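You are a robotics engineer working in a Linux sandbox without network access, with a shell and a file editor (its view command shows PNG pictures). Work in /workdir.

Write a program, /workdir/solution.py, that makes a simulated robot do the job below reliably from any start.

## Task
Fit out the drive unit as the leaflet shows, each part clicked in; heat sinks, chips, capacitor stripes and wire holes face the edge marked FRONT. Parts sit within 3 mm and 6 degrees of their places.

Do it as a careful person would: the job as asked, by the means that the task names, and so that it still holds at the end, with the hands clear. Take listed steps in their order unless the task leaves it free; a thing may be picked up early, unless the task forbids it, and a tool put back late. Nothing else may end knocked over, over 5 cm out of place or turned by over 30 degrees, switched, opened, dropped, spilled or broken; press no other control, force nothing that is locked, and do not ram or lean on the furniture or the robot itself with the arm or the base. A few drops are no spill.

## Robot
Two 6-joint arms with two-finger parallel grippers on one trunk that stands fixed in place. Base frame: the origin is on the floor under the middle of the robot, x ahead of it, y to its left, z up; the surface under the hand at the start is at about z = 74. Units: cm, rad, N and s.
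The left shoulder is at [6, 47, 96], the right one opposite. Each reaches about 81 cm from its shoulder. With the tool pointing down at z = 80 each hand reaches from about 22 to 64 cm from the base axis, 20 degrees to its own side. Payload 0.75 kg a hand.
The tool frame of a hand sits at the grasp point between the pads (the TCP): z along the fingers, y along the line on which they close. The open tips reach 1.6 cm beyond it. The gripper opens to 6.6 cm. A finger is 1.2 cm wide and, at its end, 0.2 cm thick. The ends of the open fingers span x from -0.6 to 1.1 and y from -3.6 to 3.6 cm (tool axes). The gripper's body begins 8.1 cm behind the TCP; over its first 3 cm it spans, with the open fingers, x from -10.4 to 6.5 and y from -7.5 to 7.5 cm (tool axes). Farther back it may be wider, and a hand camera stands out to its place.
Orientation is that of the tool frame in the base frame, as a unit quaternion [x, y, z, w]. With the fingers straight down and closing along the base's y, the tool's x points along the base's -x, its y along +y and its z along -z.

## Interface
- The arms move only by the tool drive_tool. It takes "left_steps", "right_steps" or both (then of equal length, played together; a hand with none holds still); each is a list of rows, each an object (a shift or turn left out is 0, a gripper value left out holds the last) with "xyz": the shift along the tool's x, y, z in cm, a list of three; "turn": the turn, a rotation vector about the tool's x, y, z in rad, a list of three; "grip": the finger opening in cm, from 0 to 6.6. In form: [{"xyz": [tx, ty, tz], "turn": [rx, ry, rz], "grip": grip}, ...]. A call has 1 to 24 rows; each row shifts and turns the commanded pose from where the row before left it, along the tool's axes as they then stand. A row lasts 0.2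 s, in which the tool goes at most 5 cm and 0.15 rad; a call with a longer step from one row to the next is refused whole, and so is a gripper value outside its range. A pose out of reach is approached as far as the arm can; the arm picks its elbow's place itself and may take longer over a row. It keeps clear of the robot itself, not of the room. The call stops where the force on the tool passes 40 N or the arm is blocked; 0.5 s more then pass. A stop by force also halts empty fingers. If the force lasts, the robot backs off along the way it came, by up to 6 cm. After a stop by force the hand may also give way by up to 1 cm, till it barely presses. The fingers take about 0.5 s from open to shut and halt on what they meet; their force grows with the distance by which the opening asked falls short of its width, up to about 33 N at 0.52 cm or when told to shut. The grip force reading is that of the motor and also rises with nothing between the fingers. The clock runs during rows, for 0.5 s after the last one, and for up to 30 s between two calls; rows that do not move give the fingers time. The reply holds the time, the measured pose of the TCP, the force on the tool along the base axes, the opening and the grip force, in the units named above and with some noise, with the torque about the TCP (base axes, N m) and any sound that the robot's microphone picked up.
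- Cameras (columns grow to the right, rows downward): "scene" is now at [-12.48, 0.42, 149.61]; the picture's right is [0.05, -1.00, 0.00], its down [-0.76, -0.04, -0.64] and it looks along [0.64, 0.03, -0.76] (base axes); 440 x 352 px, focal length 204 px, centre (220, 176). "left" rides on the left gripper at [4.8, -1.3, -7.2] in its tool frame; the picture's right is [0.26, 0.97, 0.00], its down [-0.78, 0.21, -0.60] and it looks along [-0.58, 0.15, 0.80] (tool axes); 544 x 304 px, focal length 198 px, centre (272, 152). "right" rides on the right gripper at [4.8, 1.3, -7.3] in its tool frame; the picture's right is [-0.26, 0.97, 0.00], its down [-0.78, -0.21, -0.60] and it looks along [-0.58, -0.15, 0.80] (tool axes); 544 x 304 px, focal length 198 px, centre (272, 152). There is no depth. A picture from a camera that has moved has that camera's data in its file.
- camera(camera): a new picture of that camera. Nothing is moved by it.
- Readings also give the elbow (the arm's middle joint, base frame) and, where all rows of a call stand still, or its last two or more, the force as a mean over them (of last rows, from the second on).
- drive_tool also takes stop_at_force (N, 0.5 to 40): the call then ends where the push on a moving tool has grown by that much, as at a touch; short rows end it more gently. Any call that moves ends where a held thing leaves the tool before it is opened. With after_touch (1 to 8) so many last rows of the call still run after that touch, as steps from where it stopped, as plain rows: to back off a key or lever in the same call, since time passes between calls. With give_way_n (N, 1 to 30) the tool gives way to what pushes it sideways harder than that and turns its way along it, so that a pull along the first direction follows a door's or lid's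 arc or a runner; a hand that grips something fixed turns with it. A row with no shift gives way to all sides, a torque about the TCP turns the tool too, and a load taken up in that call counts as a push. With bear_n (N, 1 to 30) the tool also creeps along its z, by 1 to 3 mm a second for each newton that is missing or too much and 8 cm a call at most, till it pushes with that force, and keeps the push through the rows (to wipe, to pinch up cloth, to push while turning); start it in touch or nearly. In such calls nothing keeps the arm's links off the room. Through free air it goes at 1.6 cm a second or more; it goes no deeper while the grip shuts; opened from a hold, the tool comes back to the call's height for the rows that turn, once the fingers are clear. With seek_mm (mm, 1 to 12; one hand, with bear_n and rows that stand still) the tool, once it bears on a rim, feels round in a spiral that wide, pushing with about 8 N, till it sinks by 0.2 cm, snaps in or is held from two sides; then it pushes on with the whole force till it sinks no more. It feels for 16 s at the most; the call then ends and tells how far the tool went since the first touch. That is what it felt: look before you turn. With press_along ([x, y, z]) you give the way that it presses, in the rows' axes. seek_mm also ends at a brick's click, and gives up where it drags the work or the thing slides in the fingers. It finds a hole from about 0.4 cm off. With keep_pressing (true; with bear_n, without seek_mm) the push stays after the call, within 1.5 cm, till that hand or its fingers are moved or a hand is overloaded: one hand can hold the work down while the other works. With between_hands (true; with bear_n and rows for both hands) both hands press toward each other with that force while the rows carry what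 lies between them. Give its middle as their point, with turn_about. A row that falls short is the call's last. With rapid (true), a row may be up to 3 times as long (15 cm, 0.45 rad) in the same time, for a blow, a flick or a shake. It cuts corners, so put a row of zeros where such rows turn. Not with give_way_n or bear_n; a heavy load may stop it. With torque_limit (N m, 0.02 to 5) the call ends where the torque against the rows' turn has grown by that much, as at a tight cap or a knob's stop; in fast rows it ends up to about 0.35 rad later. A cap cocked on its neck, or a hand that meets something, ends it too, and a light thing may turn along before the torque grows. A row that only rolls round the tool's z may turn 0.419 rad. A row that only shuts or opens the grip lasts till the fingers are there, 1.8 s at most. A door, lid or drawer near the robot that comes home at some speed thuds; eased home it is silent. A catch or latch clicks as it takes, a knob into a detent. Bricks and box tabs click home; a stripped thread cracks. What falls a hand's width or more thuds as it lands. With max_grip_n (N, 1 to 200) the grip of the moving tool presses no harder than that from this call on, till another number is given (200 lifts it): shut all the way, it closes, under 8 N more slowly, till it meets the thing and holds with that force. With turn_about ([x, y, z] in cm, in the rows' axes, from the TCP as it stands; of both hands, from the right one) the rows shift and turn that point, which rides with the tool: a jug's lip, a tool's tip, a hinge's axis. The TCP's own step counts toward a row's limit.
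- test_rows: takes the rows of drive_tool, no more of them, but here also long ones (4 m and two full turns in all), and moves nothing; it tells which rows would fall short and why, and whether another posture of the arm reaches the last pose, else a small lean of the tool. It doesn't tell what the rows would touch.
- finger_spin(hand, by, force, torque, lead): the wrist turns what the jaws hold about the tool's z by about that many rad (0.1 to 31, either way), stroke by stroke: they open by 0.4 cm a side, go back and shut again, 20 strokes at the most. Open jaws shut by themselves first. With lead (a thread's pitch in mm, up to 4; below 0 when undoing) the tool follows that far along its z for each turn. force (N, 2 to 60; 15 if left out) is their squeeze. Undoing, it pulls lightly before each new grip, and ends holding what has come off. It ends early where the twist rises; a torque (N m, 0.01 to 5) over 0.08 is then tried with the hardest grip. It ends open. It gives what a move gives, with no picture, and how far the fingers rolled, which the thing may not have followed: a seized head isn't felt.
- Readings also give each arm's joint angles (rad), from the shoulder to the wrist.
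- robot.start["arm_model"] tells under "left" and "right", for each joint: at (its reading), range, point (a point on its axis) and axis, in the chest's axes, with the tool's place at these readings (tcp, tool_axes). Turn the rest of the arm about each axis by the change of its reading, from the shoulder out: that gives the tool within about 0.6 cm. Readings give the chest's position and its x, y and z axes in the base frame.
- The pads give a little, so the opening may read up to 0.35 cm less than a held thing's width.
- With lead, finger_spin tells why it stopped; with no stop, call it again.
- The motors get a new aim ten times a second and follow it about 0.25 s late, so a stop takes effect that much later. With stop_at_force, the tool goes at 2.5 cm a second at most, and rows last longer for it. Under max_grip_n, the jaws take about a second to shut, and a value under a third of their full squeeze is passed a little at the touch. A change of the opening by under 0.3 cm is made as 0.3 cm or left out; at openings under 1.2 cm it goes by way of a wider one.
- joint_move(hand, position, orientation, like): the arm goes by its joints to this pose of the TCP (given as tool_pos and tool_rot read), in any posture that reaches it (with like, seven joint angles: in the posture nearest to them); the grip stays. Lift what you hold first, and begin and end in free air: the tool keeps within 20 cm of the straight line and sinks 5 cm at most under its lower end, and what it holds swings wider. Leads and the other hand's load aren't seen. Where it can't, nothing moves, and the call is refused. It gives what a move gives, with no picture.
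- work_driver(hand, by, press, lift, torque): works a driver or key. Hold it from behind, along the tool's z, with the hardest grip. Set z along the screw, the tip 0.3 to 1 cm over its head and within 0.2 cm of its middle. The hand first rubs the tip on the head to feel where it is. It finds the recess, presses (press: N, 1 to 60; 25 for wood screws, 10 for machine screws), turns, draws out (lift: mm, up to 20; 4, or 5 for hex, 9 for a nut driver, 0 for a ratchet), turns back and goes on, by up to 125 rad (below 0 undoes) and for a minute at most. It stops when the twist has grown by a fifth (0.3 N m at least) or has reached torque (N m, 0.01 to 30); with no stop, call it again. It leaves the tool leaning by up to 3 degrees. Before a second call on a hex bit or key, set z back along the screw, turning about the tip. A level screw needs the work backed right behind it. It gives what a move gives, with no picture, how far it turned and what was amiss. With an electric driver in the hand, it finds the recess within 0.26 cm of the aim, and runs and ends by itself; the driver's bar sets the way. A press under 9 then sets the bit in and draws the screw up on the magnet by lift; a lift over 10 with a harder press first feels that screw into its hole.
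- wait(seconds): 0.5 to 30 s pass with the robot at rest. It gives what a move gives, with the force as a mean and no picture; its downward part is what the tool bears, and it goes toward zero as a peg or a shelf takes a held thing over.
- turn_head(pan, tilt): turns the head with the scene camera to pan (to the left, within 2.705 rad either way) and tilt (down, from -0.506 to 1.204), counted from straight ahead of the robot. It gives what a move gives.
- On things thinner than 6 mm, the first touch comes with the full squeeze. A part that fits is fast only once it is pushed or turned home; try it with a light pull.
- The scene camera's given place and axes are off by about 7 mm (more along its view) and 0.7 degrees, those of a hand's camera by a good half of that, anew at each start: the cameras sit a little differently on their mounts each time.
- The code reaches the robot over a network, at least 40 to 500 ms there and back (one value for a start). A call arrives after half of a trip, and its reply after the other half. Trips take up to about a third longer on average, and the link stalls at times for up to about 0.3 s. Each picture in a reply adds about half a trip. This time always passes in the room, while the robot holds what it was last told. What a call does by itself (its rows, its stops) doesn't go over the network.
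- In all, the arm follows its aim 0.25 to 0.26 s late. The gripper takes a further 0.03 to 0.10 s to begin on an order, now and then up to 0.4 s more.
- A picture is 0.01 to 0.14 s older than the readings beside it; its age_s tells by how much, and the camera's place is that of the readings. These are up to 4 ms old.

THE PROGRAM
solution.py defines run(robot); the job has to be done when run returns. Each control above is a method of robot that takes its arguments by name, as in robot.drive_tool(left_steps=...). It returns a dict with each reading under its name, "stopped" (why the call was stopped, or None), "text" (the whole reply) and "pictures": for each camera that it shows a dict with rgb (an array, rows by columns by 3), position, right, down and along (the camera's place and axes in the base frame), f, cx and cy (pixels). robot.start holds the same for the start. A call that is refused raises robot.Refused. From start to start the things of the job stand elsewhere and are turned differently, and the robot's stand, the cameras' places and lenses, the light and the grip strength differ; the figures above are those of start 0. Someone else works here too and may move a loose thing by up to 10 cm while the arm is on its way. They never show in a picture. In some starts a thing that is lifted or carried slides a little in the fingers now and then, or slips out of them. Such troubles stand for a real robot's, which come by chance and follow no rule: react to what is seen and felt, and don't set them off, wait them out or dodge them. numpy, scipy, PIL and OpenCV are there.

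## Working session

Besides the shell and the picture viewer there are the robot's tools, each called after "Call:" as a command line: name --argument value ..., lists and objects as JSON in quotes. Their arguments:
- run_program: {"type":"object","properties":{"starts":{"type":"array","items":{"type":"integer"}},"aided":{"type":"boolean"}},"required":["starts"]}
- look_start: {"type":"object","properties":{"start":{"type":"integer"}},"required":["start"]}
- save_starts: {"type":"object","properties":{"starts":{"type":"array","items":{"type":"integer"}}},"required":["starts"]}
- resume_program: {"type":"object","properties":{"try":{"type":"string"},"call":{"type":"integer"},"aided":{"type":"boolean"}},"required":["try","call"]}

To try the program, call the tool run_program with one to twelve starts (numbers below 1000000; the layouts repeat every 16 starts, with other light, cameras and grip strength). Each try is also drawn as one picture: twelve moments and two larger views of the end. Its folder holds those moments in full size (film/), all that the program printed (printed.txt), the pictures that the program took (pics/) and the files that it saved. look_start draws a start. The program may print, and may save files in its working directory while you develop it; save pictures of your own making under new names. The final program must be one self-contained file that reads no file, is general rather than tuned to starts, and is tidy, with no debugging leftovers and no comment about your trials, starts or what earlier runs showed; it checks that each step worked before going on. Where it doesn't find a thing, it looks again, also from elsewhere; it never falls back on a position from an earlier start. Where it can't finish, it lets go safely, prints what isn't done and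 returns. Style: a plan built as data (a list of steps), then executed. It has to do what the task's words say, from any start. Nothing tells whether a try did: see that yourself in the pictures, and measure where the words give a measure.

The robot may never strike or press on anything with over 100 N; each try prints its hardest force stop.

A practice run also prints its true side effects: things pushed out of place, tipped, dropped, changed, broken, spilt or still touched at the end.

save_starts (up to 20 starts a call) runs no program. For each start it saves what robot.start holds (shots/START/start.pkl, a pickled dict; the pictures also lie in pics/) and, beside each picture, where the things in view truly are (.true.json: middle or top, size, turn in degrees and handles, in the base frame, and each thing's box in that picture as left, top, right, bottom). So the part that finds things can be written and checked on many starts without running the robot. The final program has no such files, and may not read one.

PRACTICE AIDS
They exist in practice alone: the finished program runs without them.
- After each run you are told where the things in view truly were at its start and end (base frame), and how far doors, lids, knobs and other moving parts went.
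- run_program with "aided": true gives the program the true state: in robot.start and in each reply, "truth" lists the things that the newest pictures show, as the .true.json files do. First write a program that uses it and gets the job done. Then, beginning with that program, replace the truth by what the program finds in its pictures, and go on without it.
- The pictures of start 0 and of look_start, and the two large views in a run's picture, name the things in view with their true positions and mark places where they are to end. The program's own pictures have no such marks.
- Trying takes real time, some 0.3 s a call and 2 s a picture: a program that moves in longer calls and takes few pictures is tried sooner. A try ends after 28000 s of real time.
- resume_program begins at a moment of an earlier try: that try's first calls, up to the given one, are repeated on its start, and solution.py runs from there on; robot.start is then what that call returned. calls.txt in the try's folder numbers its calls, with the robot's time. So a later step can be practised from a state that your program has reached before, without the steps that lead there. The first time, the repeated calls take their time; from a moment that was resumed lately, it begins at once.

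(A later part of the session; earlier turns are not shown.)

```bash
cd /workdir && cat src/i_work.py
```

```text
# ---------------------------------------------------------------- doing the work

TRIES = 16
EMPTY = 0.08
ROUND = ('capacitor', 'choke')


def centred(kind, hold, pinch):
    """A part's pose in the hand once the pads have squared it up and brought it to their middle."""
    line = hold[:3, :3] @ pinch[:3, 1]
    if kind.sort in ROUND and abs(pinch[2, 1]) < 0.5:
        line = Y - hold[1, 2] * hold[:3, 2]
    point = carry(hold @ pinch, PADS)
    return pose_of(point * (1, 0, 1), rot_of(np.cross(line, Y))) @ pose_of(-point) @ hold


def stripe_turn(view, pose):
    """How far round its black ring the bright end of a capacitor's stripe lies from where a pose has it, if that is much."""
    places = view.pixels(carry(pose, circle(0, 0, 1.08, 4.0, 360))) - 0.5
    light = np.log(cv2.remap(view.rgb.astype('f'), places.astype('f')[None], None, cv2.INTER_LINEAR)[0].sum(1) + 60)
    rise = np.roll(light, -4) - np.roll(light, 4)
    sight = inverse(pose)[:3, 3] - 4 * Z
    angles = np.arange(-180, 180) if sight[2] > 0.42 * norm(sight) else np.arange(-20, 21)
    edges = np.array([rise[(angles + 244) % 360], -rise[(angles + 296) % 360]])
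    scores = blur(edges.sum(0) + edges.min(0), 2.0).ravel()
    angle = angles[scores.argmax()]
    return angle * DEG * (abs(angle) > 4 and scores.max() > 0.5 + abs(angle) / 150 and sight[2] > 0.36 * norm(sight))


def fit_held(arm, view, leeway, twist, slides=((0, 0, 0),)):
    """The best fit of the part in a hand, starting from each of these slides (x, z, swivel) between the pads."""
    part, pads = arm.part, inverse(arm.mount) @ pose_of(PADS)
    lie = pose_of(-PADS) @ centred(part.kind, arm.hold, arm.pinch)
    rolls, back = part.kind.sort in ROUND, adjoint(inverse(lie))
    doubt = back @ np.diag((0.1 * leeway, 0.04, 0.1 * leeway, 0.01, (0.07 if rolls else 0.03) * twist, 0.01)) ** 2 @ back.T
    hidden = (part.kind.sort == 'capacitor') * stripe_hidden(inverse(pads @ lie)[:3, 3])
    doubt[5, 5] += rolls * (0.03 * twist / (1 + 3 * hidden)) ** 2
    fit = partial(Fit, view, part.shape, prior=np.linalg.inv(doubt), expected=pads @ lie)
    rough = sorted((fit(pads @ pose_of((x, 0, z), rot_y(swivel)) @ lie, (2, 2)) for x, z, swivel in slides), key=Fit.evidence)
    best = max((fit(each.pose, (2, 2, 1, 1)) for each in rough[-1 - len(rough) // 25:]), key=Fit.evidence)
    if part.kind.sort == 'capacitor':
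        best.pose = best.pose @ pose_of(rot=rot_z(stripe_turn(view, best.pose)))
    return best


def has_slid(shape, firm, loose, odds):
    """Whether a loose fit puts a part elsewhere than a firm one does, and is that much better."""
    moved = np.abs(carry(firm.pose, shape.corners) - carry(loose.pose, shape.corners)).max()
    LOG('  hold', 'firm', firm.match, round(firm.evidence()), 'loose', loose.match, round(loose.evidence()), dstep(firm.pose, loose.pose))  #D
    return moved > 0.22 and loose.evidence() + 500 > odds * (max(firm.evidence(), 0) + 500)


def fit_offered(giver, view, pose, leeway):
    """The fit of a part that the other hand holds out near a pose; its distance is better known than seen."""
    shape, expected = giver.part.shape, inverse(view.pose) @ pose
    sight, about = shape.middle - inverse(expected)[:3, 3], adjoint(pose_of(-shape.middle))
    prior = belief(np.eye(3), leeway, 0.02 * leeway)
    prior[:3, :3] += np.outer(sight, sight) / (0.07 * norm(sight)) ** 2
    hand = slide(view, hand_shape(giver.gap, 3, giver.part, giver.hold), expected @ inverse(giver.hold), 2, 50 * leeway)[1]
    starts = (expected, hand @ giver.hold, slide(view, shape, expected, 2, 50 * leeway)[1])
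    return max((Fit(view, shape, start, (2, 2, 2, 1, 1, 1), about.T @ prior @ about, expected) for start in starts), key=Fit.evidence)


def lowest_tip(arm, pose):
    return placed(pose, hand_balls(arm.side, arm.gap, TIPS))[:, 2].min()


class Fitter:
    """Carries out the steps of the plan."""

    def __init__(self, robot):
        self.room = Room()
        self.body = Body(robot, self.room)
        self.eyes = Eyes(self.body)
        self.presses, self.inspections, self.unsure = 0, 0, False
        self.clicked, self.tows = [], []

    def go(self, arm, pose, grip=None):
        """Travels to a pose, with the other arm out of the way."""
        self.body.park(self.body.other(arm))
        self.body.travel(arm, pose, grip)

    def approach(self, arm, goal, gap):
        """Lines the fingers up just short of a pose."""
        self.body.glide(arm, backed_off(goal, 2.6), grip=gap)
        self.body.settle(arm, backed_off(goal, 2.3), within=(0.15, 0.15, 0.6), moves=2)

    def take(self, arm, part, pose, grip, excess):
        """Shuts the fingers on a part that is at a pose; tells whether their opening fits it."""
        self.body.grip(arm, 0)
        LOG('  shut', arm.gap, grip.widths, dstep(inverse(grip.poses), inverse(arm.pose) @ pose))  #D
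        if not max(EMPTY, 0.6 * grip.widths - 0.6) < arm.gap < grip.widths + excess:
            return False
        arm.part, arm.pinch, arm.hold = part, grip.poses, centred(part.kind, inverse(arm.pose) @ pose, grip.poses)
        self.presses, self.inspections, self.unsure = 0, 0, False
        return True

    def let_go(self, arm, away, spare=0.8):
        """Opens the fingers a little and draws the hand back to a pose."""
        arm.part = None
        self.body.grip(arm, opening(arm.gap, spare + 0.1))
        self.body.glide(arm, away)

    def view_held(self, arm):
        if arm.gap < EMPTY:
            raise Setback(f'the {arm.part.name} left the fingers')
        return self.eyes.view(arm)

    def check_hold(self, arm, leeway=0.4):
        """Takes a picture and corrects the pose of the part in a hand by it; raises if the part seems to have slid."""
        view, up = self.view_held(arm), arm.pose[2, :3]
        firm = fit_held(arm, view, leeway, leeway)
        loose = fit_held(arm, view, 4, 4, [(-up[0] * by, -up[2] * by, 0) for by in (0, 0.35, 0.7, 1.05)])
        view.im = overlay(view, arm.part.shape, firm.pose); SAVE('hold', view.im)  #D
        if has_slid(arm.part.shape, firm, loose, 1.1 + 0.4 * self.inspections):
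            self.unsure = True
            raise Setback(f'the {arm.part.name} may have slid')
        arm.hold = arm.mount @ firm.pose
        return view

    def inspect(self, arm):
        """Finds how a part lies in the hand, from two pictures over the bare mat laid on each other."""
        views = []
        for spin in (-0.25, 0.25):
            self.body.travel(arm, pose_of((33, 46 * arm.side, 94), rot_z(spin) @ DOWN))
            views.append(self.view_held(arm))
        view = views[1]
        view.rgb = cv2.addWeighted(views[0].rgb, 0.5, view.rgb, 0.5, 0)
        fit = fit_held(arm, view, 1, 1)
        for twist, swivels in ((0.7, [0]), (4, np.linspace(-0.26, 0.26, 5))):
            slides = itertools.product(np.linspace(-1.05, 1.05, 7), np.linspace(-1.5, 1.5, 6), swivels)
            looser = fit_held(arm, view, 4, twist, slides)
            fit = looser if has_slid(arm.part.shape, fit, looser, 1.08) else fit
        old = arm.hold  #D
        arm.hold = arm.mount @ fit.pose
        LOG('  INSPECTED', dstep(old, arm.hold)); SAVE('hold', overlay(view, arm.part.shape, inverse(arm.mount) @ arm.hold))  #D
        self.unsure, self.inspections = False, self.inspections + 1

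    def roomy_gap(self, arm, part, pose, gaps):
        """Of these openings the widest that leaves room round the fingers near a part, else the one with most room."""
        boxes = [box for box in self.room.boxes(part) if box is not BENCH]
        room = clearance(boxes, placed(pose, hand_balls(arm.side, gaps)))
        return gaps[np.argmax(np.minimum(room, 0.5) + gaps / 5 * (room > 0.2))]

    def pick(self, planner, planned, arm, skew, grip):
        body, cost = self.body, planner.pick_cost(planned, arm, planned.turned(skew), grip)
        before = backed_off(planned.turned(skew) @ grip.poses)
        self.go(arm, before, self.roomy_gap(arm, planned, before, opening(grip.widths, np.array([3.5, 2.5, 1.6]))))
        part = self.eyes.read(self.eyes.view(arm), planned)
        if not part:
            self.eyes.lost.append(planned.middle)
            raise Setback(f'the {planned.name} is not where it was')
        if len(part.rivals) > 1 and part.looks < 4:
            return self.eyes.make_sure(part)
        pose = min(part.turned(skew) @ twins_of(part.kind), key=lambda twin: apart(twin, planned.turned(skew))[1])
        LOG('  cost', cost, planner.pick_cost(part, arm, pose, grip), 'sunk', part.sunk)  #D
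        if not part.like(planned, 0.15, 1) or norm(part.middle - planned.middle) > 1.5:
            return None
        if planner.pick_cost(part, arm, pose, grip) > cost + 0.3 * part.looks:
            return None
        spares = np.array([1.6, 1.3, 1.0, 0.7]) + 3 * abs(skew)
        gap = self.roomy_gap(arm, part, backed_off(pose @ grip.poses, 0.3), opening(grip.widths, spares))
        pose = shifted(pose, -0.8 * part.sunk * Z)
        goal, heights = pose @ grip.poses, carry(pose, part.shape.corners)[:, 2]
        self.approach(arm, goal, gap)
        if np.ptp(heights) > 1.4:
            body.settle(arm, goal)
        else:
            # Beside a flat part the fingertips feel for the ground.
            spare = lowest_tip(arm, goal) - heights.min()
            body.settle(arm, shifted(goal, 0.4 * Z), within=(0.12, 0.12, 0.3))
            body.press(arm, TIP, carry(goal, TIP) - spare * Z, -1, 3)
            pose = shifted(pose, np.clip((arm.pose - goal)[2, 3] + spare, -0.8, 0.4) * Z)
        if not self.take(arm, part, pose, grip, 0.5):
            self.room.snags.append(goal)
            self.let_go(arm, backed_off(goal), 0.5)
            raise Setback(f'the fingers missed the {part.name}')
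        self.room.parts.remove(part)
        if not body.lift(arm):
            self.let_go(arm, backed_off(goal))
            raise Setback(f'the {part.name} does not come up')
        return self.check_hold(arm, 1 + 20 * abs(skew))

    def set_down(self, arm, pose):
        body, part = self.body, arm.part
        self.go(arm, shifted(pose @ inverse(arm.hold), LIFT * Z))
        self.check_hold(arm)
        body.settle(arm, shifted(pose @ inverse(arm.hold), 0.8 * Z), within=(1, 1, 0.6), moves=2)
        body.press(arm, arm.hold[:3, 3], np.r_[carry(arm.pose, arm.hold[:3, 3])[:2], pose[2, 3]], -1, 4)
        self.room.put(part.name, pose_of((arm.pose @ arm.hold)[:3, 3], pose[:3, :3]))
        self.let_go(arm, backed_off(arm.pose), 1.4)

    def hand_over(self, giver, pose, grip):
        body, taker, part, away = self.body, self.body.other(giver), giver.part, pose_of(-BACK_OFF * Z)
        self.go(giver, pose @ inverse(giver.hold))
        self.check_hold(giver)
        pose = giver.pose @ giver.hold
        body.travel(taker, pose @ grip.poses @ away, opening(grip.widths, 3.0))
        for leeway, back in ((0.6, 2.5), (0.3, 0)):
            view = self.eyes.view(taker, offer=True)
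            fit = fit_offered(giver, view, pose, leeway)
            LOG('  offered', fit.match, dstep(pose, view.pose @ fit.pose)); SAVE('offer', overlay(view, part.shape, fit.pose))  #D
            if fit.match < 0.35:
                raise Setback(f'the {taker.name} hand does not make out the {part.name}')
            pose = view.pose @ fit.pose
            goal = pose @ grip.poses @ pose_of(-back * Z)
            body.glide(taker, goal, grip=opening(grip.widths, 1.3))
            body.settle(taker, goal, within=np.full(3, 0.12 + 0.08 * back), moves=4)
        if giver.gap < EMPTY or not self.take(taker, part, pose, grip, 0.1):
            self.let_go(taker, taker.pose @ away, max(grip.widths - taker.gap, 0) + 1.2)
            raise Setback(f'the {taker.name} hand missed the {part.name}')
        self.let_go(giver, giver.pose @ away, 1.2)
        body.park(giver)
        self.check_hold(taker, 1.5)

    def grip_anew(self, arm, foot):
        """Takes a new hold, nearer to the middle of its top, of a part that stands in its socket with its foot here."""
        body, part, hand = self.body, arm.part, shifted(arm.pose, (foot[2] - (arm.pose @ arm.hold)[2, 3]) * Z)
        pose, across = hand @ arm.hold, np.cross(hand[:3, 1], Z)
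        rise = np.clip(foot[2] + part.shape.high[2] - carry(hand, TIP)[2] - 0.55, 0, 0.7) * (part.kind.sort != 'card')
        LOG('  HIGHER', rise, across @ (foot - carry(hand, PADS)))  #D
        arm.part = None
        body.grip(arm, opening(arm.gap, 0.8))
        body.settle(arm, shifted(hand, rise * Z + across @ (foot - carry(hand, PADS)) * across), within=(0.12, 0.12, 0.18))
        body.grip(arm, 0)
        arm.part, arm.hold = part, inverse(arm.pose) @ pose

    def insert(self, arm, seat, step):
        body, rim, clicks = self.body, KINDS[step.part].socket.top - FLOOR, self.body.clicks
        self.go(arm, shifted(self.room.board @ seat @ inverse(arm.hold), LIFT * Z))
        for height, within in ((1.9, (0.3, 0.3, 0.7)), (0.8, (0.15, 0.15, 0.5))):
            view = self.check_hold(arm)
            pose = self.eyes.keep_board(view) @ seat
            SAVE('hold', overlay(view, board_shape(self.room.filled), view.fit.pose, im=view.im, col=(255, 255, 0)))  #D
            over = shifted(pose @ inverse(arm.hold), (rim + height) * Z)
            if norm((over - arm.pose)[:2, 3]) > 1:
                body.glide(arm, shifted(over, (arm.pose - over)[2, 3] * Z))
            body.settle(arm, over, arm.hold[:3, 3], within)
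        LOG('  over', dstep(pose, arm.pose @ arm.hold))  #D
        # The camera judges worst how far the part lies along the pads, so later presses try to both sides.
        aside = np.cross(arm.pose[:3, 1], Z) * (0, 0, -0.25, 0.25)[self.presses % 4]
        self.presses, self.inspections, self.unsure = self.presses + 1, 0, True
        for holds_left in (2, 1, 0):
            # The thin control card would swivel in a hold beside its middle, so it is only stood in its slot from there.
            lopsided = norm(carry(inverse(arm.hold), PADS)[:2]) > 1
            gentle = lopsided and step.part == 'control card'
            force = 7 if gentle else min(27 + 3 * (self.presses - holds_left), 28)
            body.press(arm, arm.hold[:3, 3], pose[:3, 3] + aside, rim, force, 0.2 if gentle else 0.7)
            reached = arm.pose @ arm.hold
            LOG('  SEEN', step.part, body.clicks > clicks, dstep(pose, reached), 'lean', np.arccos(-arm.pose[2, 2]) / DEG, truly(step, arm))  #D
            if body.clicks > clicks:
                self.clicked.append(step)
                break
            entered = -0.15 < (reached - pose)[2, 3] < rim + (0.3 if gentle else -0.12)
            poor_hold = lopsided or lowest_tip(arm, arm.pose) < pose[2, 3] + rim + 0.3
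            if not (entered and poor_hold and holds_left) and body.lift(arm):
                self.room.snags.append(pose @ inverse(arm.hold))
                raise Setback(f'the {step.part} did not click in')
            if holds_left:
                self.grip_anew(arm, np.r_[pose[:2, 3], reached[2, 3]])
        self.room.mark(step, True)
        self.room.snags = []
        self.let_go(arm, backed_off(arm.pose))

    def tow(self, shift, arm, grip):
        """Draws the board nearer by one of its empty sockets."""
        body, gap = self.body, opening(grip.widths, 1.2)
        self.tows.append(np.zeros(3))
        self.go(arm, backed_off(self.room.board @ grip.poses), gap)
        planned, board = self.room.board, self.eyes.keep_board(self.eyes.view(arm))
        if apart(planned, board)[0] > 1:
            return
        self.approach(arm, board @ grip.poses, gap)
        body.settle(arm, board @ grip.poses, within=(0.15, 0.15, 0.2))
        start, lead = arm.pose, arm.lead
        try:
            body.grip(arm, 0)
            for share in (0.35, 0.55, 0.75, 0.9, 1):
                body.glide(arm, shifted(start, share * shift), 0.3)
                LOG('  towing', (arm.pose - start)[:3, 3], arm.gap, REC.last[arm.name + '_contact_force'])  #D
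            body.relax(arm, lead)
        finally:
            self.tows[-1] = (arm.pose - start)[:3, 3] * (1, 1, 0)
            self.eyes.put_board(shifted(self.room.board, self.tows[-1]))
            self.let_go(arm, backed_off(arm.pose), 1.1)
        self.tows[-1] = (self.eyes.keep_board(self.eyes.view(arm)) - board)[:3, 3] * (1, 1, 0)
        LOG('  TOWED', self.tows[-1], dstep(board, self.room.board))  #D

    def advance(self, step, whim):
        """Does the next thing that brings a step nearer to its end; tells whether it is done."""
        arm = next((arm for arm in self.body.arms if arm.part), None)
        shift = None if arm or len(self.tows) > 3 else Planner(self.body, step).tow_shift(sum(self.tows))
        if arm and self.unsure:
            self.inspect(arm)
        elif arm:
            move, *details = Planner(self.body, step, whim).best_move(arm)
            {'seat': partial(self.insert, step=step), 'rest': self.set_down, 'pass': self.hand_over}[move](arm, *details)
        elif shift is not None:
            self.tow(shift, *Planner(self.body, step).best_tow(shift))
        else:
            self.eyes.search(step.part)
            parts = [part for part in self.room.parts if part.name == step.part]
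            if not parts:
                self.room.parts = []
                raise Setback(f'no {step.part} is in sight')
            planner = Planner(self.body, step, whim)
            self.pick(planner, *planner.best_pick(parts))
        return step in self.room.filled

    def recover(self):
        """Notes a part that has been lost, and draws the hands back from each other and from the bench."""
        body = self.body
        for arm in body.arms:
            if arm.part and arm.gap < EMPTY:
                place = carry(arm.pose, TIP)
                self.eyes.lost.append(np.r_[place[:2], self.room.heights(place[None]) + 1])
                arm.part = None
        for arm in sorted(body.arms, key=lambda arm: bool(arm.part)):
            low = TABLE + 8 - carry(arm.pose, TIP)[2]
            with suppress(Setback):
                if apart(arm.pose, body.other(arm).pose)[0] < 7:
                    body.glide(arm, arm.pose @ pose_of(-BACK_OFF * Z))
                elif low > 1:
                    body.glide(arm, shifted(arm.pose, low * Z) if arm.part else backed_off(arm.pose, low + 1))

    def persist(self, attempt):
        """Repeats an attempt, with more variety after each setback, until it tells that it is done."""
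        setbacks = 0
        for _ in range(4 * TRIES):
            try:
                if attempt(0.4 * setbacks):
                    return True
            except Setback as setback:
                print(setback)
                LOG('SETBACK', setback)  #D
                self.recover()
                setbacks += 1
                if setbacks == TRIES:
                    break
        return False

    def prepare(self, _):
        if self.eyes.scene is None:
            self.eyes.get_bearings()
        self.eyes.search()
        return True

    def check_pops(self, _):
        while self.body.pops:
            self.eyes.find_popped(self.body.pops[-1])
            self.body.pops.pop()
        return True

    def clear_away(self, _):
        """Puts down what is still held and takes the hands out of the way."""
        for arm in self.body.arms:
            if arm.part:
                step = next(step for step in PLAN if step.part == arm.part.name)
                self.set_down(arm, Planner(self.body, step).any_rest(arm))
            self.body.park(arm, OPEN)
        return True


def run(robot):
    robot = record(robot)  #D
    fitter = Fitter(robot)
    if fitter.persist(fitter.prepare):
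        for _ in range(2 * len(PLAN)):
            step = next((step for step in PLAN if step not in fitter.room.filled), None)
            LOG('STEP', step, 'cpu', time.process_time())  #D
            if not (step and fitter.persist(partial(fitter.advance, step)) and fitter.persist(fitter.check_pops)):
                break
    fitter.persist(fitter.clear_away)
    left = [step.part for step in PLAN if step not in fitter.clicked or step not in fitter.room.filled]
    print('Not clicked in: ' + ', '.join(left) if left else 'All parts are clicked in.')
    LOG('END', left, 'cpu', time.process_time())  #D
```

```bash
cd /workdir && cat src/h_plan.py src/d_arm.py
```

```text
# ---------------------------------------------------------------- choosing grips and routes

# Tool poses in a part's frame, the widths that the fingers meet and what speaks against each grip.
Grips = namedtuple('Grips', 'poses widths costs')
SET_DOWN, HAND_OVER = 2.5, 3.0
# A board with a socket beyond the easy reach of both arms is drawn nearer, by so much at most.
EASY_REACH, MOST_TOW = 69.0, 3.6


def some(grips, which):
    return Grips(*(field[which] for field in grips))


def alone(grip):
    return Grips(*(np.array([field]) for field in grip))


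def pinches_of(kind):
    """Where a part can be pinched: the line on which the fingers close, the point, the width and a cost."""
    (x, y, z), middle = kind.shape.high - kind.shape.low, kind.shape.middle
    if kind.sort == 'card':
        return [(Y, (0, middle[1], 3.9), y, 0), (X, (0, 0, 4.0), x, 2.5), (X, (0, 0, 2.8), x, 2.7), (Z, (0, 0, z / 2), z, 3)] + [
            (Y, (side * 1.6, middle[1], height), y, cost) for side in (-1, 1) for height, cost in ((3.9, 0.8), (2.8, 1.9))]
    if kind.sort == 'relay':
        return [(X, (0, 0, 2.5), x, 0), (Y, (0, 0, 2.5), y, 0.1), (X, (0, 0, 1.4), x, 0.5), (Y, (0, 0, 1.4), y, 0.5)]
    if kind.sort == 'capacitor':
        return [(rot_z(a * DEG) @ X, (0, 0, 2.6), x, 0) for a in range(0, 180, 15)] + [(X, (0, 0, 1.1), x, 1), (Z, middle, z, 1)]
    if kind.sort == 'choke':
        return [(rot_z(a * DEG) @ X, (0, 0, 1.75), 2.7, 0.5 * (a % 90 > 0)) for a in range(0, 180, 45)] + [(Z, middle, z, 2)]
    if kind.sort == 'fuse':
        return [(Y, (0, 0, 2.45), y, 0), (X, (0, 0, 2.25), x, 0.3), (X, (0, 0, 1.6), x, 1.2), (X, (0, 0, 2.85), x, 1.2),
                (Z, (0.8, 0, z / 2), z, 3.5), (Z, (-0.8, 0, z / 2), z, 3.5)]
    return [(Y, (0, 0, 1.8), y, 0), (X, (0, 0, 1.8), x, 0.1), (Z, middle, z, 1)]


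def grips_for(pinches, shallow=False):
    """The grips at these pinches from all sides; shallow ones take only the very tips of the fingers."""
    grips = []
    for (line, point, width, cost), angle, flip in itertools.product(pinches, np.arange(0, 360, 7.5) * DEG, (1, -1)):
        along = rot_of(line * angle) @ (X if line[2] else -Z)
        rot = np.c_[np.cross(flip * line, along), flip * line, along]
        for depth in (0.5, 0.2, -0.05) if shallow else (0.5, -0.05) if cost > 2 else (0.5,):
            grips.append((pose_of(point + depth * along - rot @ TIP, rot), width, cost + 4.5 * (0.5 - depth) ** 2))
    return Grips(*map(np.array, zip(*grips)))


@lru_cache(None)
def grips_of(name):
    return grips_for(pinches_of(KINDS[name]), KINDS[name].sort == 'fuse')


def backed_off(poses, by=BACK_OFF):
    """Tool poses drawn back halfway between along the fingers and straight up."""
    way = Z - poses[..., :3, 2]
    return poses_of(poses[..., :3, 3] + by * way / (norm(way, axis=-1, keepdims=True) + 1e-9), poses[..., :3, :3])


def opening(widths, spare):
    return np.minimum(widths + spare, OPEN)


def squeeze(room, least, enough, most):
    """A cost that grows up to most as the room shrinks from enough to least, and is endless below that."""
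    return np.where(room < least, np.inf, most * ((enough - room) / (enough - least)).clip(0) ** 2)


def inverses(poses):
    rots = np.swapaxes(poses[..., :3, :3], -1, -2)
    return poses_of(-(rots @ poses[..., :3, 3:])[..., 0], rots)


def finger_gaps(poses, widths, others):
    """How far fingers at these poses and widths stay from those of a hand at the origin, as both open and shut."""
    gaps = []
    for spare in (0, 1.2):
        x, y, z, _ = placed(poses, hand_balls(1, widths + spare, TIPS)).T
        back, out = 1.6 - z, np.abs(y) - others / 2
        sides = [-back, x - 0.735 - 0.22 * back, -0.215 - 0.333 * back - x, out - 0.75 - 0.403 * back, -out]
        gaps.append(np.max(sides, 0).min(0, initial=np.inf))
    return np.minimum(*gaps)


def sharing_costs(side, givers, takers):
    """What speaks against two hands holding a part at once, for each pair of grips."""
    costs = np.full((len(givers.poses), len(takers.poses)), np.inf, 'f')
    bodies = placed(takers.poses, hand_balls(-side, 0, BODY))
    for row, pose, width in zip(costs, givers.poses, givers.widths):
        room = gap_between(bodies, placed(pose, hand_balls(side, 0, BODY)))
        able = np.flatnonzero((room > 1) & (takers.poses[:, :3, 2] @ pose[:3, 2] < 0.45))
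        relative, widths = inverse(pose) @ takers.poses[able], takers.widths[able]
        tips = np.minimum(finger_gaps(relative, widths, width), finger_gaps(inverses(relative), width, widths))
        row[able] = squeeze(room[able], 1, 4, 1) + squeeze(tips, 0.3, 0.9, 3)
    return costs


class Planner:
    """Finds the cheapest way for a part into its socket: directly, by setting it down or by handing it over."""

    def __init__(self, body, step, whim=0.0):
        self.body, self.room, self.kind = body, body.room, KINDS[step.part]
        grips = grips_of(step.part)
        self.grips = grips._replace(costs=grips.costs + whim * body.chance.random(len(grips.costs)))
        self.seats = self.room.board @ seat_of(step) @ twins_of(self.kind)
        self.boxes, self.tables, self.trim = self.room.boxes(), {}, 0.0

    @cached_property
    def rests(self):
        """Poses in which the part can be set down on a free spot."""
        grid = np.array([(x, y, TABLE + 1, 0) for x in range(29, 56, 2) for y in range(-40, 41, 2)])
        grid = grid[clearance([box for box in self.boxes if box is not BENCH], grid[:, None], 5) > 4.2, :3]
        spots = np.unique(cdist([(32, 0), (46, 0), (32, 14), (32, -14), (36, 30)], grid[:, :2]).argmin(1))
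        shape, sort = self.kind.shape, self.kind.sort
        faces = [FACES[2], FACES[4]] if sort in ('card', 'fuse') else FACES[:1] if sort == 'capacitor' else [FACES[0], FACES[2], FACES[3]]
        rots = [rot_z(yaw * DEG) @ face for face in faces for yaw in range(0, 360, 30)]
        return np.array([pose_of((*spot[:2], TABLE - ((shape.quads - shape.middle) @ rot[2]).min()) - rot @ shape.middle, rot)
                         for spot in grid[spots] for rot in rots])

    def stances(self, arm, grips, places, boxes, lean, which=np.s_[:], trim=0.0):
        """What speaks against each grip (columns) on the part in each place (rows); trim cuts the gripper's margin."""
        poses = (places[:, None] @ grips.poses).reshape(-1, 4, 4)
        costs = np.full(len(poses), np.inf)
        able = np.flatnonzero(poses[:, 2, 2] < -0.2)
        able = able[slack(arm.joints_for(poses[able])) > 0]
        poses, widths = poses[able], grips.widths[able % len(grips.widths)]
        way = np.array([poses, backed_off(poses, 2), backed_off(poses), pose_of(LIFT * Z) @ poses])
        joints = arm.joints_for(way)
        hands = placed(way, hand_balls(arm.side, opening(widths, 0.7), which))
        hands[:, :, BODY, 3] -= trim
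        low = hands[0, :, :, 2] - hands[0, :, :, 3] - TABLE
        things = [box for box in boxes if box is not BENCH]
        costs[able] = (lean * np.arccos(-poses[:, 2, 2].clip(-1)) ** 2 + 0.4 * poses[:, 2, :3] @ arm.mount[:3, 2] + 0.4
                       + squeeze(slack(joints).min(0), -0.03, 0.2, 1) + squeeze(-np.ptp(joints, axis=0).max(-1), -1, -0.4, 1)
                       + squeeze(low.min(1), 0.05, 0.3, 0.5) + squeeze(low[:, BODY].min(1), 0, 2, 0.7)
                       + squeeze(clearance(things, hands, 0.7).min(0), -0.35, 0.7, 5)
                       + squeeze(clearance(boxes, link_balls(arm, joints[0]), 1.5), 0, 1.5, 1))
        for snag in self.room.snags:
            alike = (poses[:, :3, :3] * snag[:3, :3]).sum((1, 2)) - 2.5
            costs[able] += 3 * alike.clip(0) * (norm((poses - snag)[:, :3, 3], axis=1) < 2.5)
        return costs.reshape(len(places), -1)

    def options(self, arm, grips, changes):
        """Per grip the costs of finishing by way of each seat, each rest and each grip of the other hand."""
        sights = (grips.poses @ arm.mount)[:, :3, 3] - self.kind.shape.middle
        foot_hidden = squeeze(norm(sights[:, :2], axis=1) / norm(sights, axis=1), 0, 0.45, 2)
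        turn_hidden = 3 * (self.kind.sort == 'capacitor') * stripe_hidden(sights + self.kind.shape.middle)
        tables = [(self.stances(arm, grips, self.seats, self.boxes, 2.5) + foot_hidden + turn_hidden).T]
        if changes:
            again = np.min([(self.resting(hand, self.grips) + self.finishing(hand, changes - 1)).min(1) for hand in self.body.arms], 0)
            tables.append(SET_DOWN + self.resting(arm, grips).T + again + 10 * (self.kind.sort == 'card'))
            later = self.finishing(self.body.other(arm), changes - 1)
            best = np.argsort(later)[:min(np.isfinite(later).sum(), 160)]
            tables.append(np.full((len(grips.poses), len(later)), np.inf))
            tables[2][:, best] = HAND_OVER + later[best] + sharing_costs(-arm.side, some(self.grips, best), grips).T
        return [table + grips.costs[:, None] for table in tables]

    def resting(self, arm, grips):
        if grips is not self.grips or arm not in self.tables:
            costs = self.stances(arm, grips, self.rests, self.boxes, 1.0, np.s_[:17])
            return self.tables.setdefault(arm, costs) if grips is self.grips else costs
        return self.tables[arm]

    def finishing(self, arm, changes):
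        if (arm, changes) not in self.tables:
            self.tables[arm, changes] = np.hstack(self.options(arm, self.grips, changes)).min(1)
        return self.tables[arm, changes]

    def picking(self, part, arm, poses, grips):
        return self.stances(arm, grips, poses, self.room.boxes(part), 1.0, trim=self.trim)

    def pick_cost(self, part, arm, pose, grip):
        return self.picking(part, arm, pose[None], alone(grip))[0, 0]

    def best_pick(self, parts, skews=(0,)):
        """The part to take, the arm, by how much the shutting fingers have to turn the part, and the grip."""
        picks = []
        for part, arm in itertools.product(parts, self.body.arms):
            costs = self.picking(part, arm, np.array([part.turned(skew) for skew in skews]), self.grips)
            picks += [(part, arm, skew, row + 2 * (skew != 0) + 10 * abs(skew)) for skew, row in zip(skews, costs)]
        if len(skews) == 1 and min(costs.min() for *_, costs in picks) > 3.5:
            return self.best_pick(parts, np.arange(-36, 37, 9) * DEG)
        for changes, enough in enumerate((4, 9, 14, np.inf)):
            totals = np.array([costs + self.finishing(arm, changes) for _, arm, _, costs in picks])
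            if totals.min() < enough:
                break
        if np.isinf(totals.min()):
            if self.trim > 1:
                for part in parts:
                    part.hopeless = True
                raise Setback(f'no grip leads from the {parts[0].name} to its socket')
            self.trim += 0.7
            return self.best_pick(parts, skews)
        which, grip = np.unravel_index(totals.argmin(), totals.shape)
        LOG(' plan', changes, totals.min(), 'pick', picks[which][3][grip], 'skew', picks[which][2] / DEG, picks[which][1].name, gname(self.grips, grip))  #D
        return *picks[which][:3], some(self.grips, grip)

    def best_move(self, arm):
        """What to do with the part in a hand: 'seat' or 'rest' with its pose there, or 'pass' with that and a grip."""
        grip = Grips(inverse(arm.hold), arm.gap + 0.1, 0)
        for changes, enough in enumerate((3.5, 8.5, 13.5, np.inf)):
            costs = np.hstack(self.options(arm, alone(grip), changes))[0]
            for i in np.argsort(costs)[:12]:
                if costs[i] >= enough:
                    break
                LOG(' move', changes, costs[i], i)  #D
                if i < len(self.seats):
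                    return 'seat', inverse(self.room.board) @ self.seats[i]
                i -= len(self.seats)
                if i < len(self.rests):
                    return 'rest', self.rests[i]
                taken = some(self.grips, i - len(self.rests))
                pose = self.meeting(arm, grip, taken)
                if pose is not None:
                    return 'pass', pose, taken
        return 'rest', self.any_rest(arm)

    def tow_shift(self, towed):
        """The shift that brings the empty sockets within easy reach, given the shift so far; or None."""
        room, shoulders = self.room, [arm.shoulder[:2] for arm in self.body.arms]
        sockets = carry(room.board, [(step.x, step.y, 0) for step in PLAN if step not in room.filled])
        things = [box for part in room.parts for box in boxes_of(part.kind, part.pose) if room.off_board(part.middle) > 0]
        tray = [] if room.tray is None else [box_of(room.tray, TRAY.low, TRAY.high)]
        plate = np.array([(x, y, 0.4, 0) for x in np.linspace(-14, 14, 21) for y in np.linspace(-9.7, 9.7, 15)])

        def reach(shift):
            return cdist((sockets + shift)[:, :2], shoulders).min(1).max()

        def cost(shift):
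            balls = placed(shifted(room.board, shift), plate)
            return (max(reach(shift), EASY_REACH - 2.5) + 0.1 * norm(shift)
                    - 0.4 * clearance(things, balls, 1.5) - 5 * clearance(tray, balls, 0.7))

        shifts = [rot_z(angle * DEG) @ X * share * MOST_TOW - towed for angle in range(0, 360, 10) for share in (0.7, 1)]
        shift = min(shifts, key=cost) if reach(0) > EASY_REACH else None
        return shift if shift is not None and reach(shift) < reach(0) - 1.2 else None

    def best_tow(self, shift):
        """The arm, and the grip on an empty socket, by which to shift the board."""
        sockets = [(step, KINDS[step.part].socket) for step in PLAN if step not in self.room.filled]
        grips = grips_for([(line, (step.x, step.y, socket.top - 0.3), width, 2 * (3.9 - socket.top))
                           for step, socket in sockets for line, width in zip((X, Y), socket.outer) if width < 4])
        lever = np.abs(grips.poses[:, :3, 3] @ self.room.board[:3, :3].T @ np.cross(shift, Z)) / norm(shift)
        costs = np.array([self.stances(arm, grips, self.room.board[None], self.boxes, 2.5)[0] for arm in self.body.arms])
        which, grip = np.unravel_index((costs + grips.costs + 0.7 * lever).argmin(), costs.shape)
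        LOG(' tow', shift, which, costs[which, grip], lever[grip], gname(grips, grip))  #D
        return self.body.arms[which], some(grips, grip)

    def any_rest(self, arm):
        """A pose in which the held part touches the mat at a free spot, with the fingers pointing down."""
        spot = min(self.rests[:, :3, 3], key=lambda spot: abs(norm(spot[:2] - arm.shoulder[:2]) - 42))
        pose = pose_of(spot, DOWN @ arm.hold[:3, :3])
        return shifted(pose, (TABLE - carry(pose, self.kind.shape.quads)[..., 2].min()) * Z)

    def meeting(self, giver, given, taken):
        """A pose of the part in which both hands reach their grips, or None."""
        chance, taker, count = self.body.chance, self.body.other(giver), 9000
        poses = poses_of(chance.uniform((26, -24, 81), (50, 24, 96), (count, 3)), Rotation.from_quat(chance.normal(size=(count, 4))).as_matrix())
        for spread in (1, 0.4, 0):
            costs = np.zeros(len(poses))
            for arm, grip, back in ((giver, given, 0), (taker, taken, 0), (giver, given, BACK_OFF), (taker, taken, BACK_OFF)):
                hands = poses @ grip.poses @ pose_of(-back * Z)
                joints = arm.joints_for(hands)
                able = slack(joints) > 0.05
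                poses, hands, joints = poses[able], hands[able], joints[able]
                balls = np.concatenate([placed(hands, hand_balls(arm.side, 3, np.s_[:17])), link_balls(arm, joints)], 1)
                costs = (costs[able] + squeeze(slack(joints), 0, 0.4, 1) + 0.03 * (joints[:, [3, 5]] ** 2).sum(1)
                         + squeeze(clearance(self.boxes + [CLUTTER], balls, 4), 2, 4, 0.5))
            middles = poses[:, :3, :3] @ self.kind.shape.middle + poses[:, :3, 3]
            costs += (0.05 * (middles[:, 2] - TABLE) + 0.06 * (30 - middles[:, 0]).clip(0)
                      + 0.2 * (4 - self.room.off_board(middles)).clip(0, 6)
                      + squeeze(clearance(self.boxes + [CLUTTER], placed(poses, part_balls(self.kind.shape))), 2, 3, 0.5))
            if not np.isfinite(costs).any():
                return None
            best = poses[np.argsort(costs)[:10]]
            nudges = chance.normal(0, spread, (80, 1, 6)) * (np.arange(80) > 0)[:, None, None]
            poses = (best @ poses_of(3 * nudges[..., :3], Rotation.from_rotvec(0.2 * nudges[:, 0, 3:]).as_matrix()[:, None])).reshape(-1, 4, 4)
        LOG(' meeting', costs.min(), best[0][:3, 3])  #D
        return best[0]


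# ---------------------------------------------------------------- the arms

UPPER_ARM, FOREARM, HAND = 30.594, 30.0, 20.0
OPEN = 6.6
DOWN = np.diag([-1.0, 1.0, -1.0])
# Waist, upper arm from the vertical, elbow bend, forearm roll, wrist pitch, wrist spin.
LOWEST = np.array([-2.0, -0.9, 0.36, -2.85, 0.25, -2.88])
HIGHEST = np.array([2.0, 1.385, 2.8, 2.85, 2.06, 2.88])
# How far each joint trails its command.
PLAY = np.array([0.0021, 0.016, 0.0065, 0.0025, 0.0025, 0.002])
# In N cm for each rad.
STIFFNESS = np.array([150, 275, 320, 130, 140, 50]) * 100.0
# Spreads of an arm's errors: six joint zeros, the place of its base, the seat of its gripper.
ARM_SPREADS = np.r_[0.012, 0.012, 0.015, 0.05, 0.05, 0.05, 0.6, 0.6, 0.6, 0.15, 0.1, 0.15, 0.006, 0.006, 0.006]


def turns(axis, angles):
    """Rotations about the x, y or z axis (0, 1, 2) for an array of angles."""
    i, j = (axis + 1) % 3, (axis + 2) % 3
    out = np.zeros(np.shape(angles) + (3, 3))
    out[..., axis, axis] = 1
    out[..., i, i] = out[..., j, j] = np.cos(angles)
    out[..., j, i] = np.sin(angles)
    out[..., i, j] = -out[..., j, i]
    return out


def poses_of(places, rots):
    out = np.zeros(np.broadcast_shapes(np.shape(places)[:-1], np.shape(rots)[:-2]) + (4, 4))
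    out[..., :3, :3], out[..., :3, 3], out[..., 3, 3] = rots, places, 1
    return out


def slack(joints):
    """How far the joints stay within their working ranges; below 0 they are outside."""
    return np.minimum(joints - LOWEST, HIGHEST - joints).min(-1)


class Arm:
    """One arm. Poses are true ones, except aim and reading, which are as the motors count."""

    def __init__(self, name, start):
        self.name, self.side = name, 1 if name == 'left' else -1
        self.shoulder = np.array([6.0, 47.0 * self.side, 96.0])
        self.errors = np.zeros(len(ARM_SPREADS))
        self.note(start)
        self.aim, self.strain = self.reading, np.zeros(6)
        along, right = np.array([-0.577, 0.153 * self.side, 0.8023]), np.array([0.2563 * self.side, 0.9666, 0])
        self.mount = pose_of((4.82, -1.28 * self.side, -7.25), rot_of(vector_of(np.c_[right, np.cross(along, right), along])))
        self.part = self.hold = self.pinch = None

    def note(self, reply):
        turn = Rotation.from_quat(reply[f'{self.name}_tool_rot'])
        self.reading = pose_of(reply[f'{self.name}_tool_pos'], turn.as_matrix())
        self.gap, self.push = reply[f'{self.name}_finger_gap'], reply[f'{self.name}_contact_force'][2]

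    def links(self, joints):
        """Elbow, wrist and tool pose for joint angles."""
        waist, upper, bend, roll, pitch, spin = np.moveaxis(joints, -1, 0)
        base = turns(2, waist)
        fore = base @ turns(1, upper + bend)
        rot = fore @ turns(2, roll) @ turns(1, pitch) @ turns(2, spin)
        elbow = self.shoulder + UPPER_ARM * (base @ turns(1, upper))[..., 2]
        wrist = elbow + FOREARM * fore[..., 2]
        return elbow, wrist, poses_of(wrist + HAND * rot[..., 2], rot)

    def angles(self, poses):
        """Joint angles of a faultless arm for tool poses; out of reach, the elbow is straight."""
        wrist = poses[..., :3, 3] - HAND * poses[..., :3, 2] - self.shoulder
        span = norm(wrist, axis=-1)
        waist = np.arctan2(wrist[..., 1], wrist[..., 0])
        bend = np.arccos(np.clip((span ** 2 - UPPER_ARM ** 2 - FOREARM ** 2) / (2 * UPPER_ARM * FOREARM), -1, 1))
        upper = np.arccos(wrist[..., 2] / span) - np.arctan2(FOREARM * np.sin(bend), UPPER_ARM + FOREARM * np.cos(bend))
        rest = np.swapaxes(turns(2, waist) @ turns(1, upper + bend), -1, -2) @ poses[..., :3, :3]
        return np.stack([waist, upper, bend, np.arctan2(rest[..., 1, 2], rest[..., 0, 2]),
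                         np.arccos(rest[..., 2, 2].clip(-1, 1)), np.arctan2(rest[..., 2, 1], -rest[..., 2, 0])], -1)

    def joints_for(self, poses):
        """True joint angles for true tool poses."""
        return self.angles(pose_of(-self.errors[6:9]) @ poses @ inverse(stepped(np.eye(4), self.errors[9:])))

    def counted(self, joints):
        """The pose that the motors count at true joint angles."""
        return self.links(joints - self.errors[:6])[2]

    def truly(self, reading, errors=None):
        errors = self.errors if errors is None else errors
        return stepped(shifted(self.links(self.angles(reading) + errors[:6])[2], errors[6:9]), errors[9:])

    @property
    def pose(self):
        return self.truly(self.reading)

    @property
    def joints(self):
        return self.angles(self.reading) + self.errors[:6]

    @property
    def lead(self):
        """How far the joints are commanded ahead of their readings, beyond their play."""
        return self.angles(self.aim) - self.angles(self.reading) - self.strain

    def slopes(self, point):
        """How a point of the hand moves with each joint."""
        places = self.links(self.joints + 1e-4 * np.eye(7, 6, -1))[2][:, :3] @ np.r_[point, 1]
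        return (places[1:] - places[0]).T / 1e-4

    def change_for(self, point, shift):
        """Joint changes that shift a point of the hand a little and spare the joints with much friction."""
        slopes = self.slopes(point)[:len(shift)]
        shares = slopes * (1, len(shift) - 2, 0, 0.3, 1, 0)
        return np.linalg.solve(shares @ slopes.T + 2 * np.eye(len(shift)), shift) @ shares

    def fingers(self, view, mount=None):
        quads = carry(inverse(self.mount if mount is None else mount), hand_shape(self.gap).quads)
        return (view.draw(quads)[0] > 0).astype('f')

    def find_mount(self, views):
        """Finds where the camera sits on the gripper from the outline of the fingers in several views."""
        images = [blur(view.rgb.astype('f'), 0.6) for view in views]
        lit = [(a.max(2) > 125) | ((a.max(2) - a.min(2) > 24) & (a.max(2) > 80)) for a in images]
        dark = cv2.morphologyEx((np.mean(lit, 0) < 0.2).astype('f'), cv2.MORPH_OPEN, np.ones((3, 3)))
        weights = np.zeros((views[0].height // 2, views[0].width // 2), 'f')
        weights[:120] = shrink(grow(self.fingers(views[0]), 16), 2)[:120]
        weights[:, 70:200] *= 2.5
        prior, step = 3 / np.repeat((0.3, 0.005), 3) ** 2, np.zeros(6)
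        for sigma in (6, 6, 4, 3, 2, 2, 1.2, 1.2, 1.2):
            drawn, *others = (blur(shrink(self.fingers(views[0], stepped(self.mount, step + d)), 2), sigma).ravel()
                              for d in np.eye(7, 6, -1) * np.repeat((0.04, 0.004), 3))
            slopes = (np.array(others) - drawn) / np.repeat((0.04, 0.004), 3)[:, None]
            miss = blur(shrink(dark, 2), sigma).ravel() - drawn
            weighted = slopes * weights.ravel() / (1 + (miss / 0.3) ** 2)
            step += np.linalg.solve(weighted @ slopes.T + np.diag(prior), weighted @ miss - prior * step)
        self.mount = stepped(self.mount, step)
```

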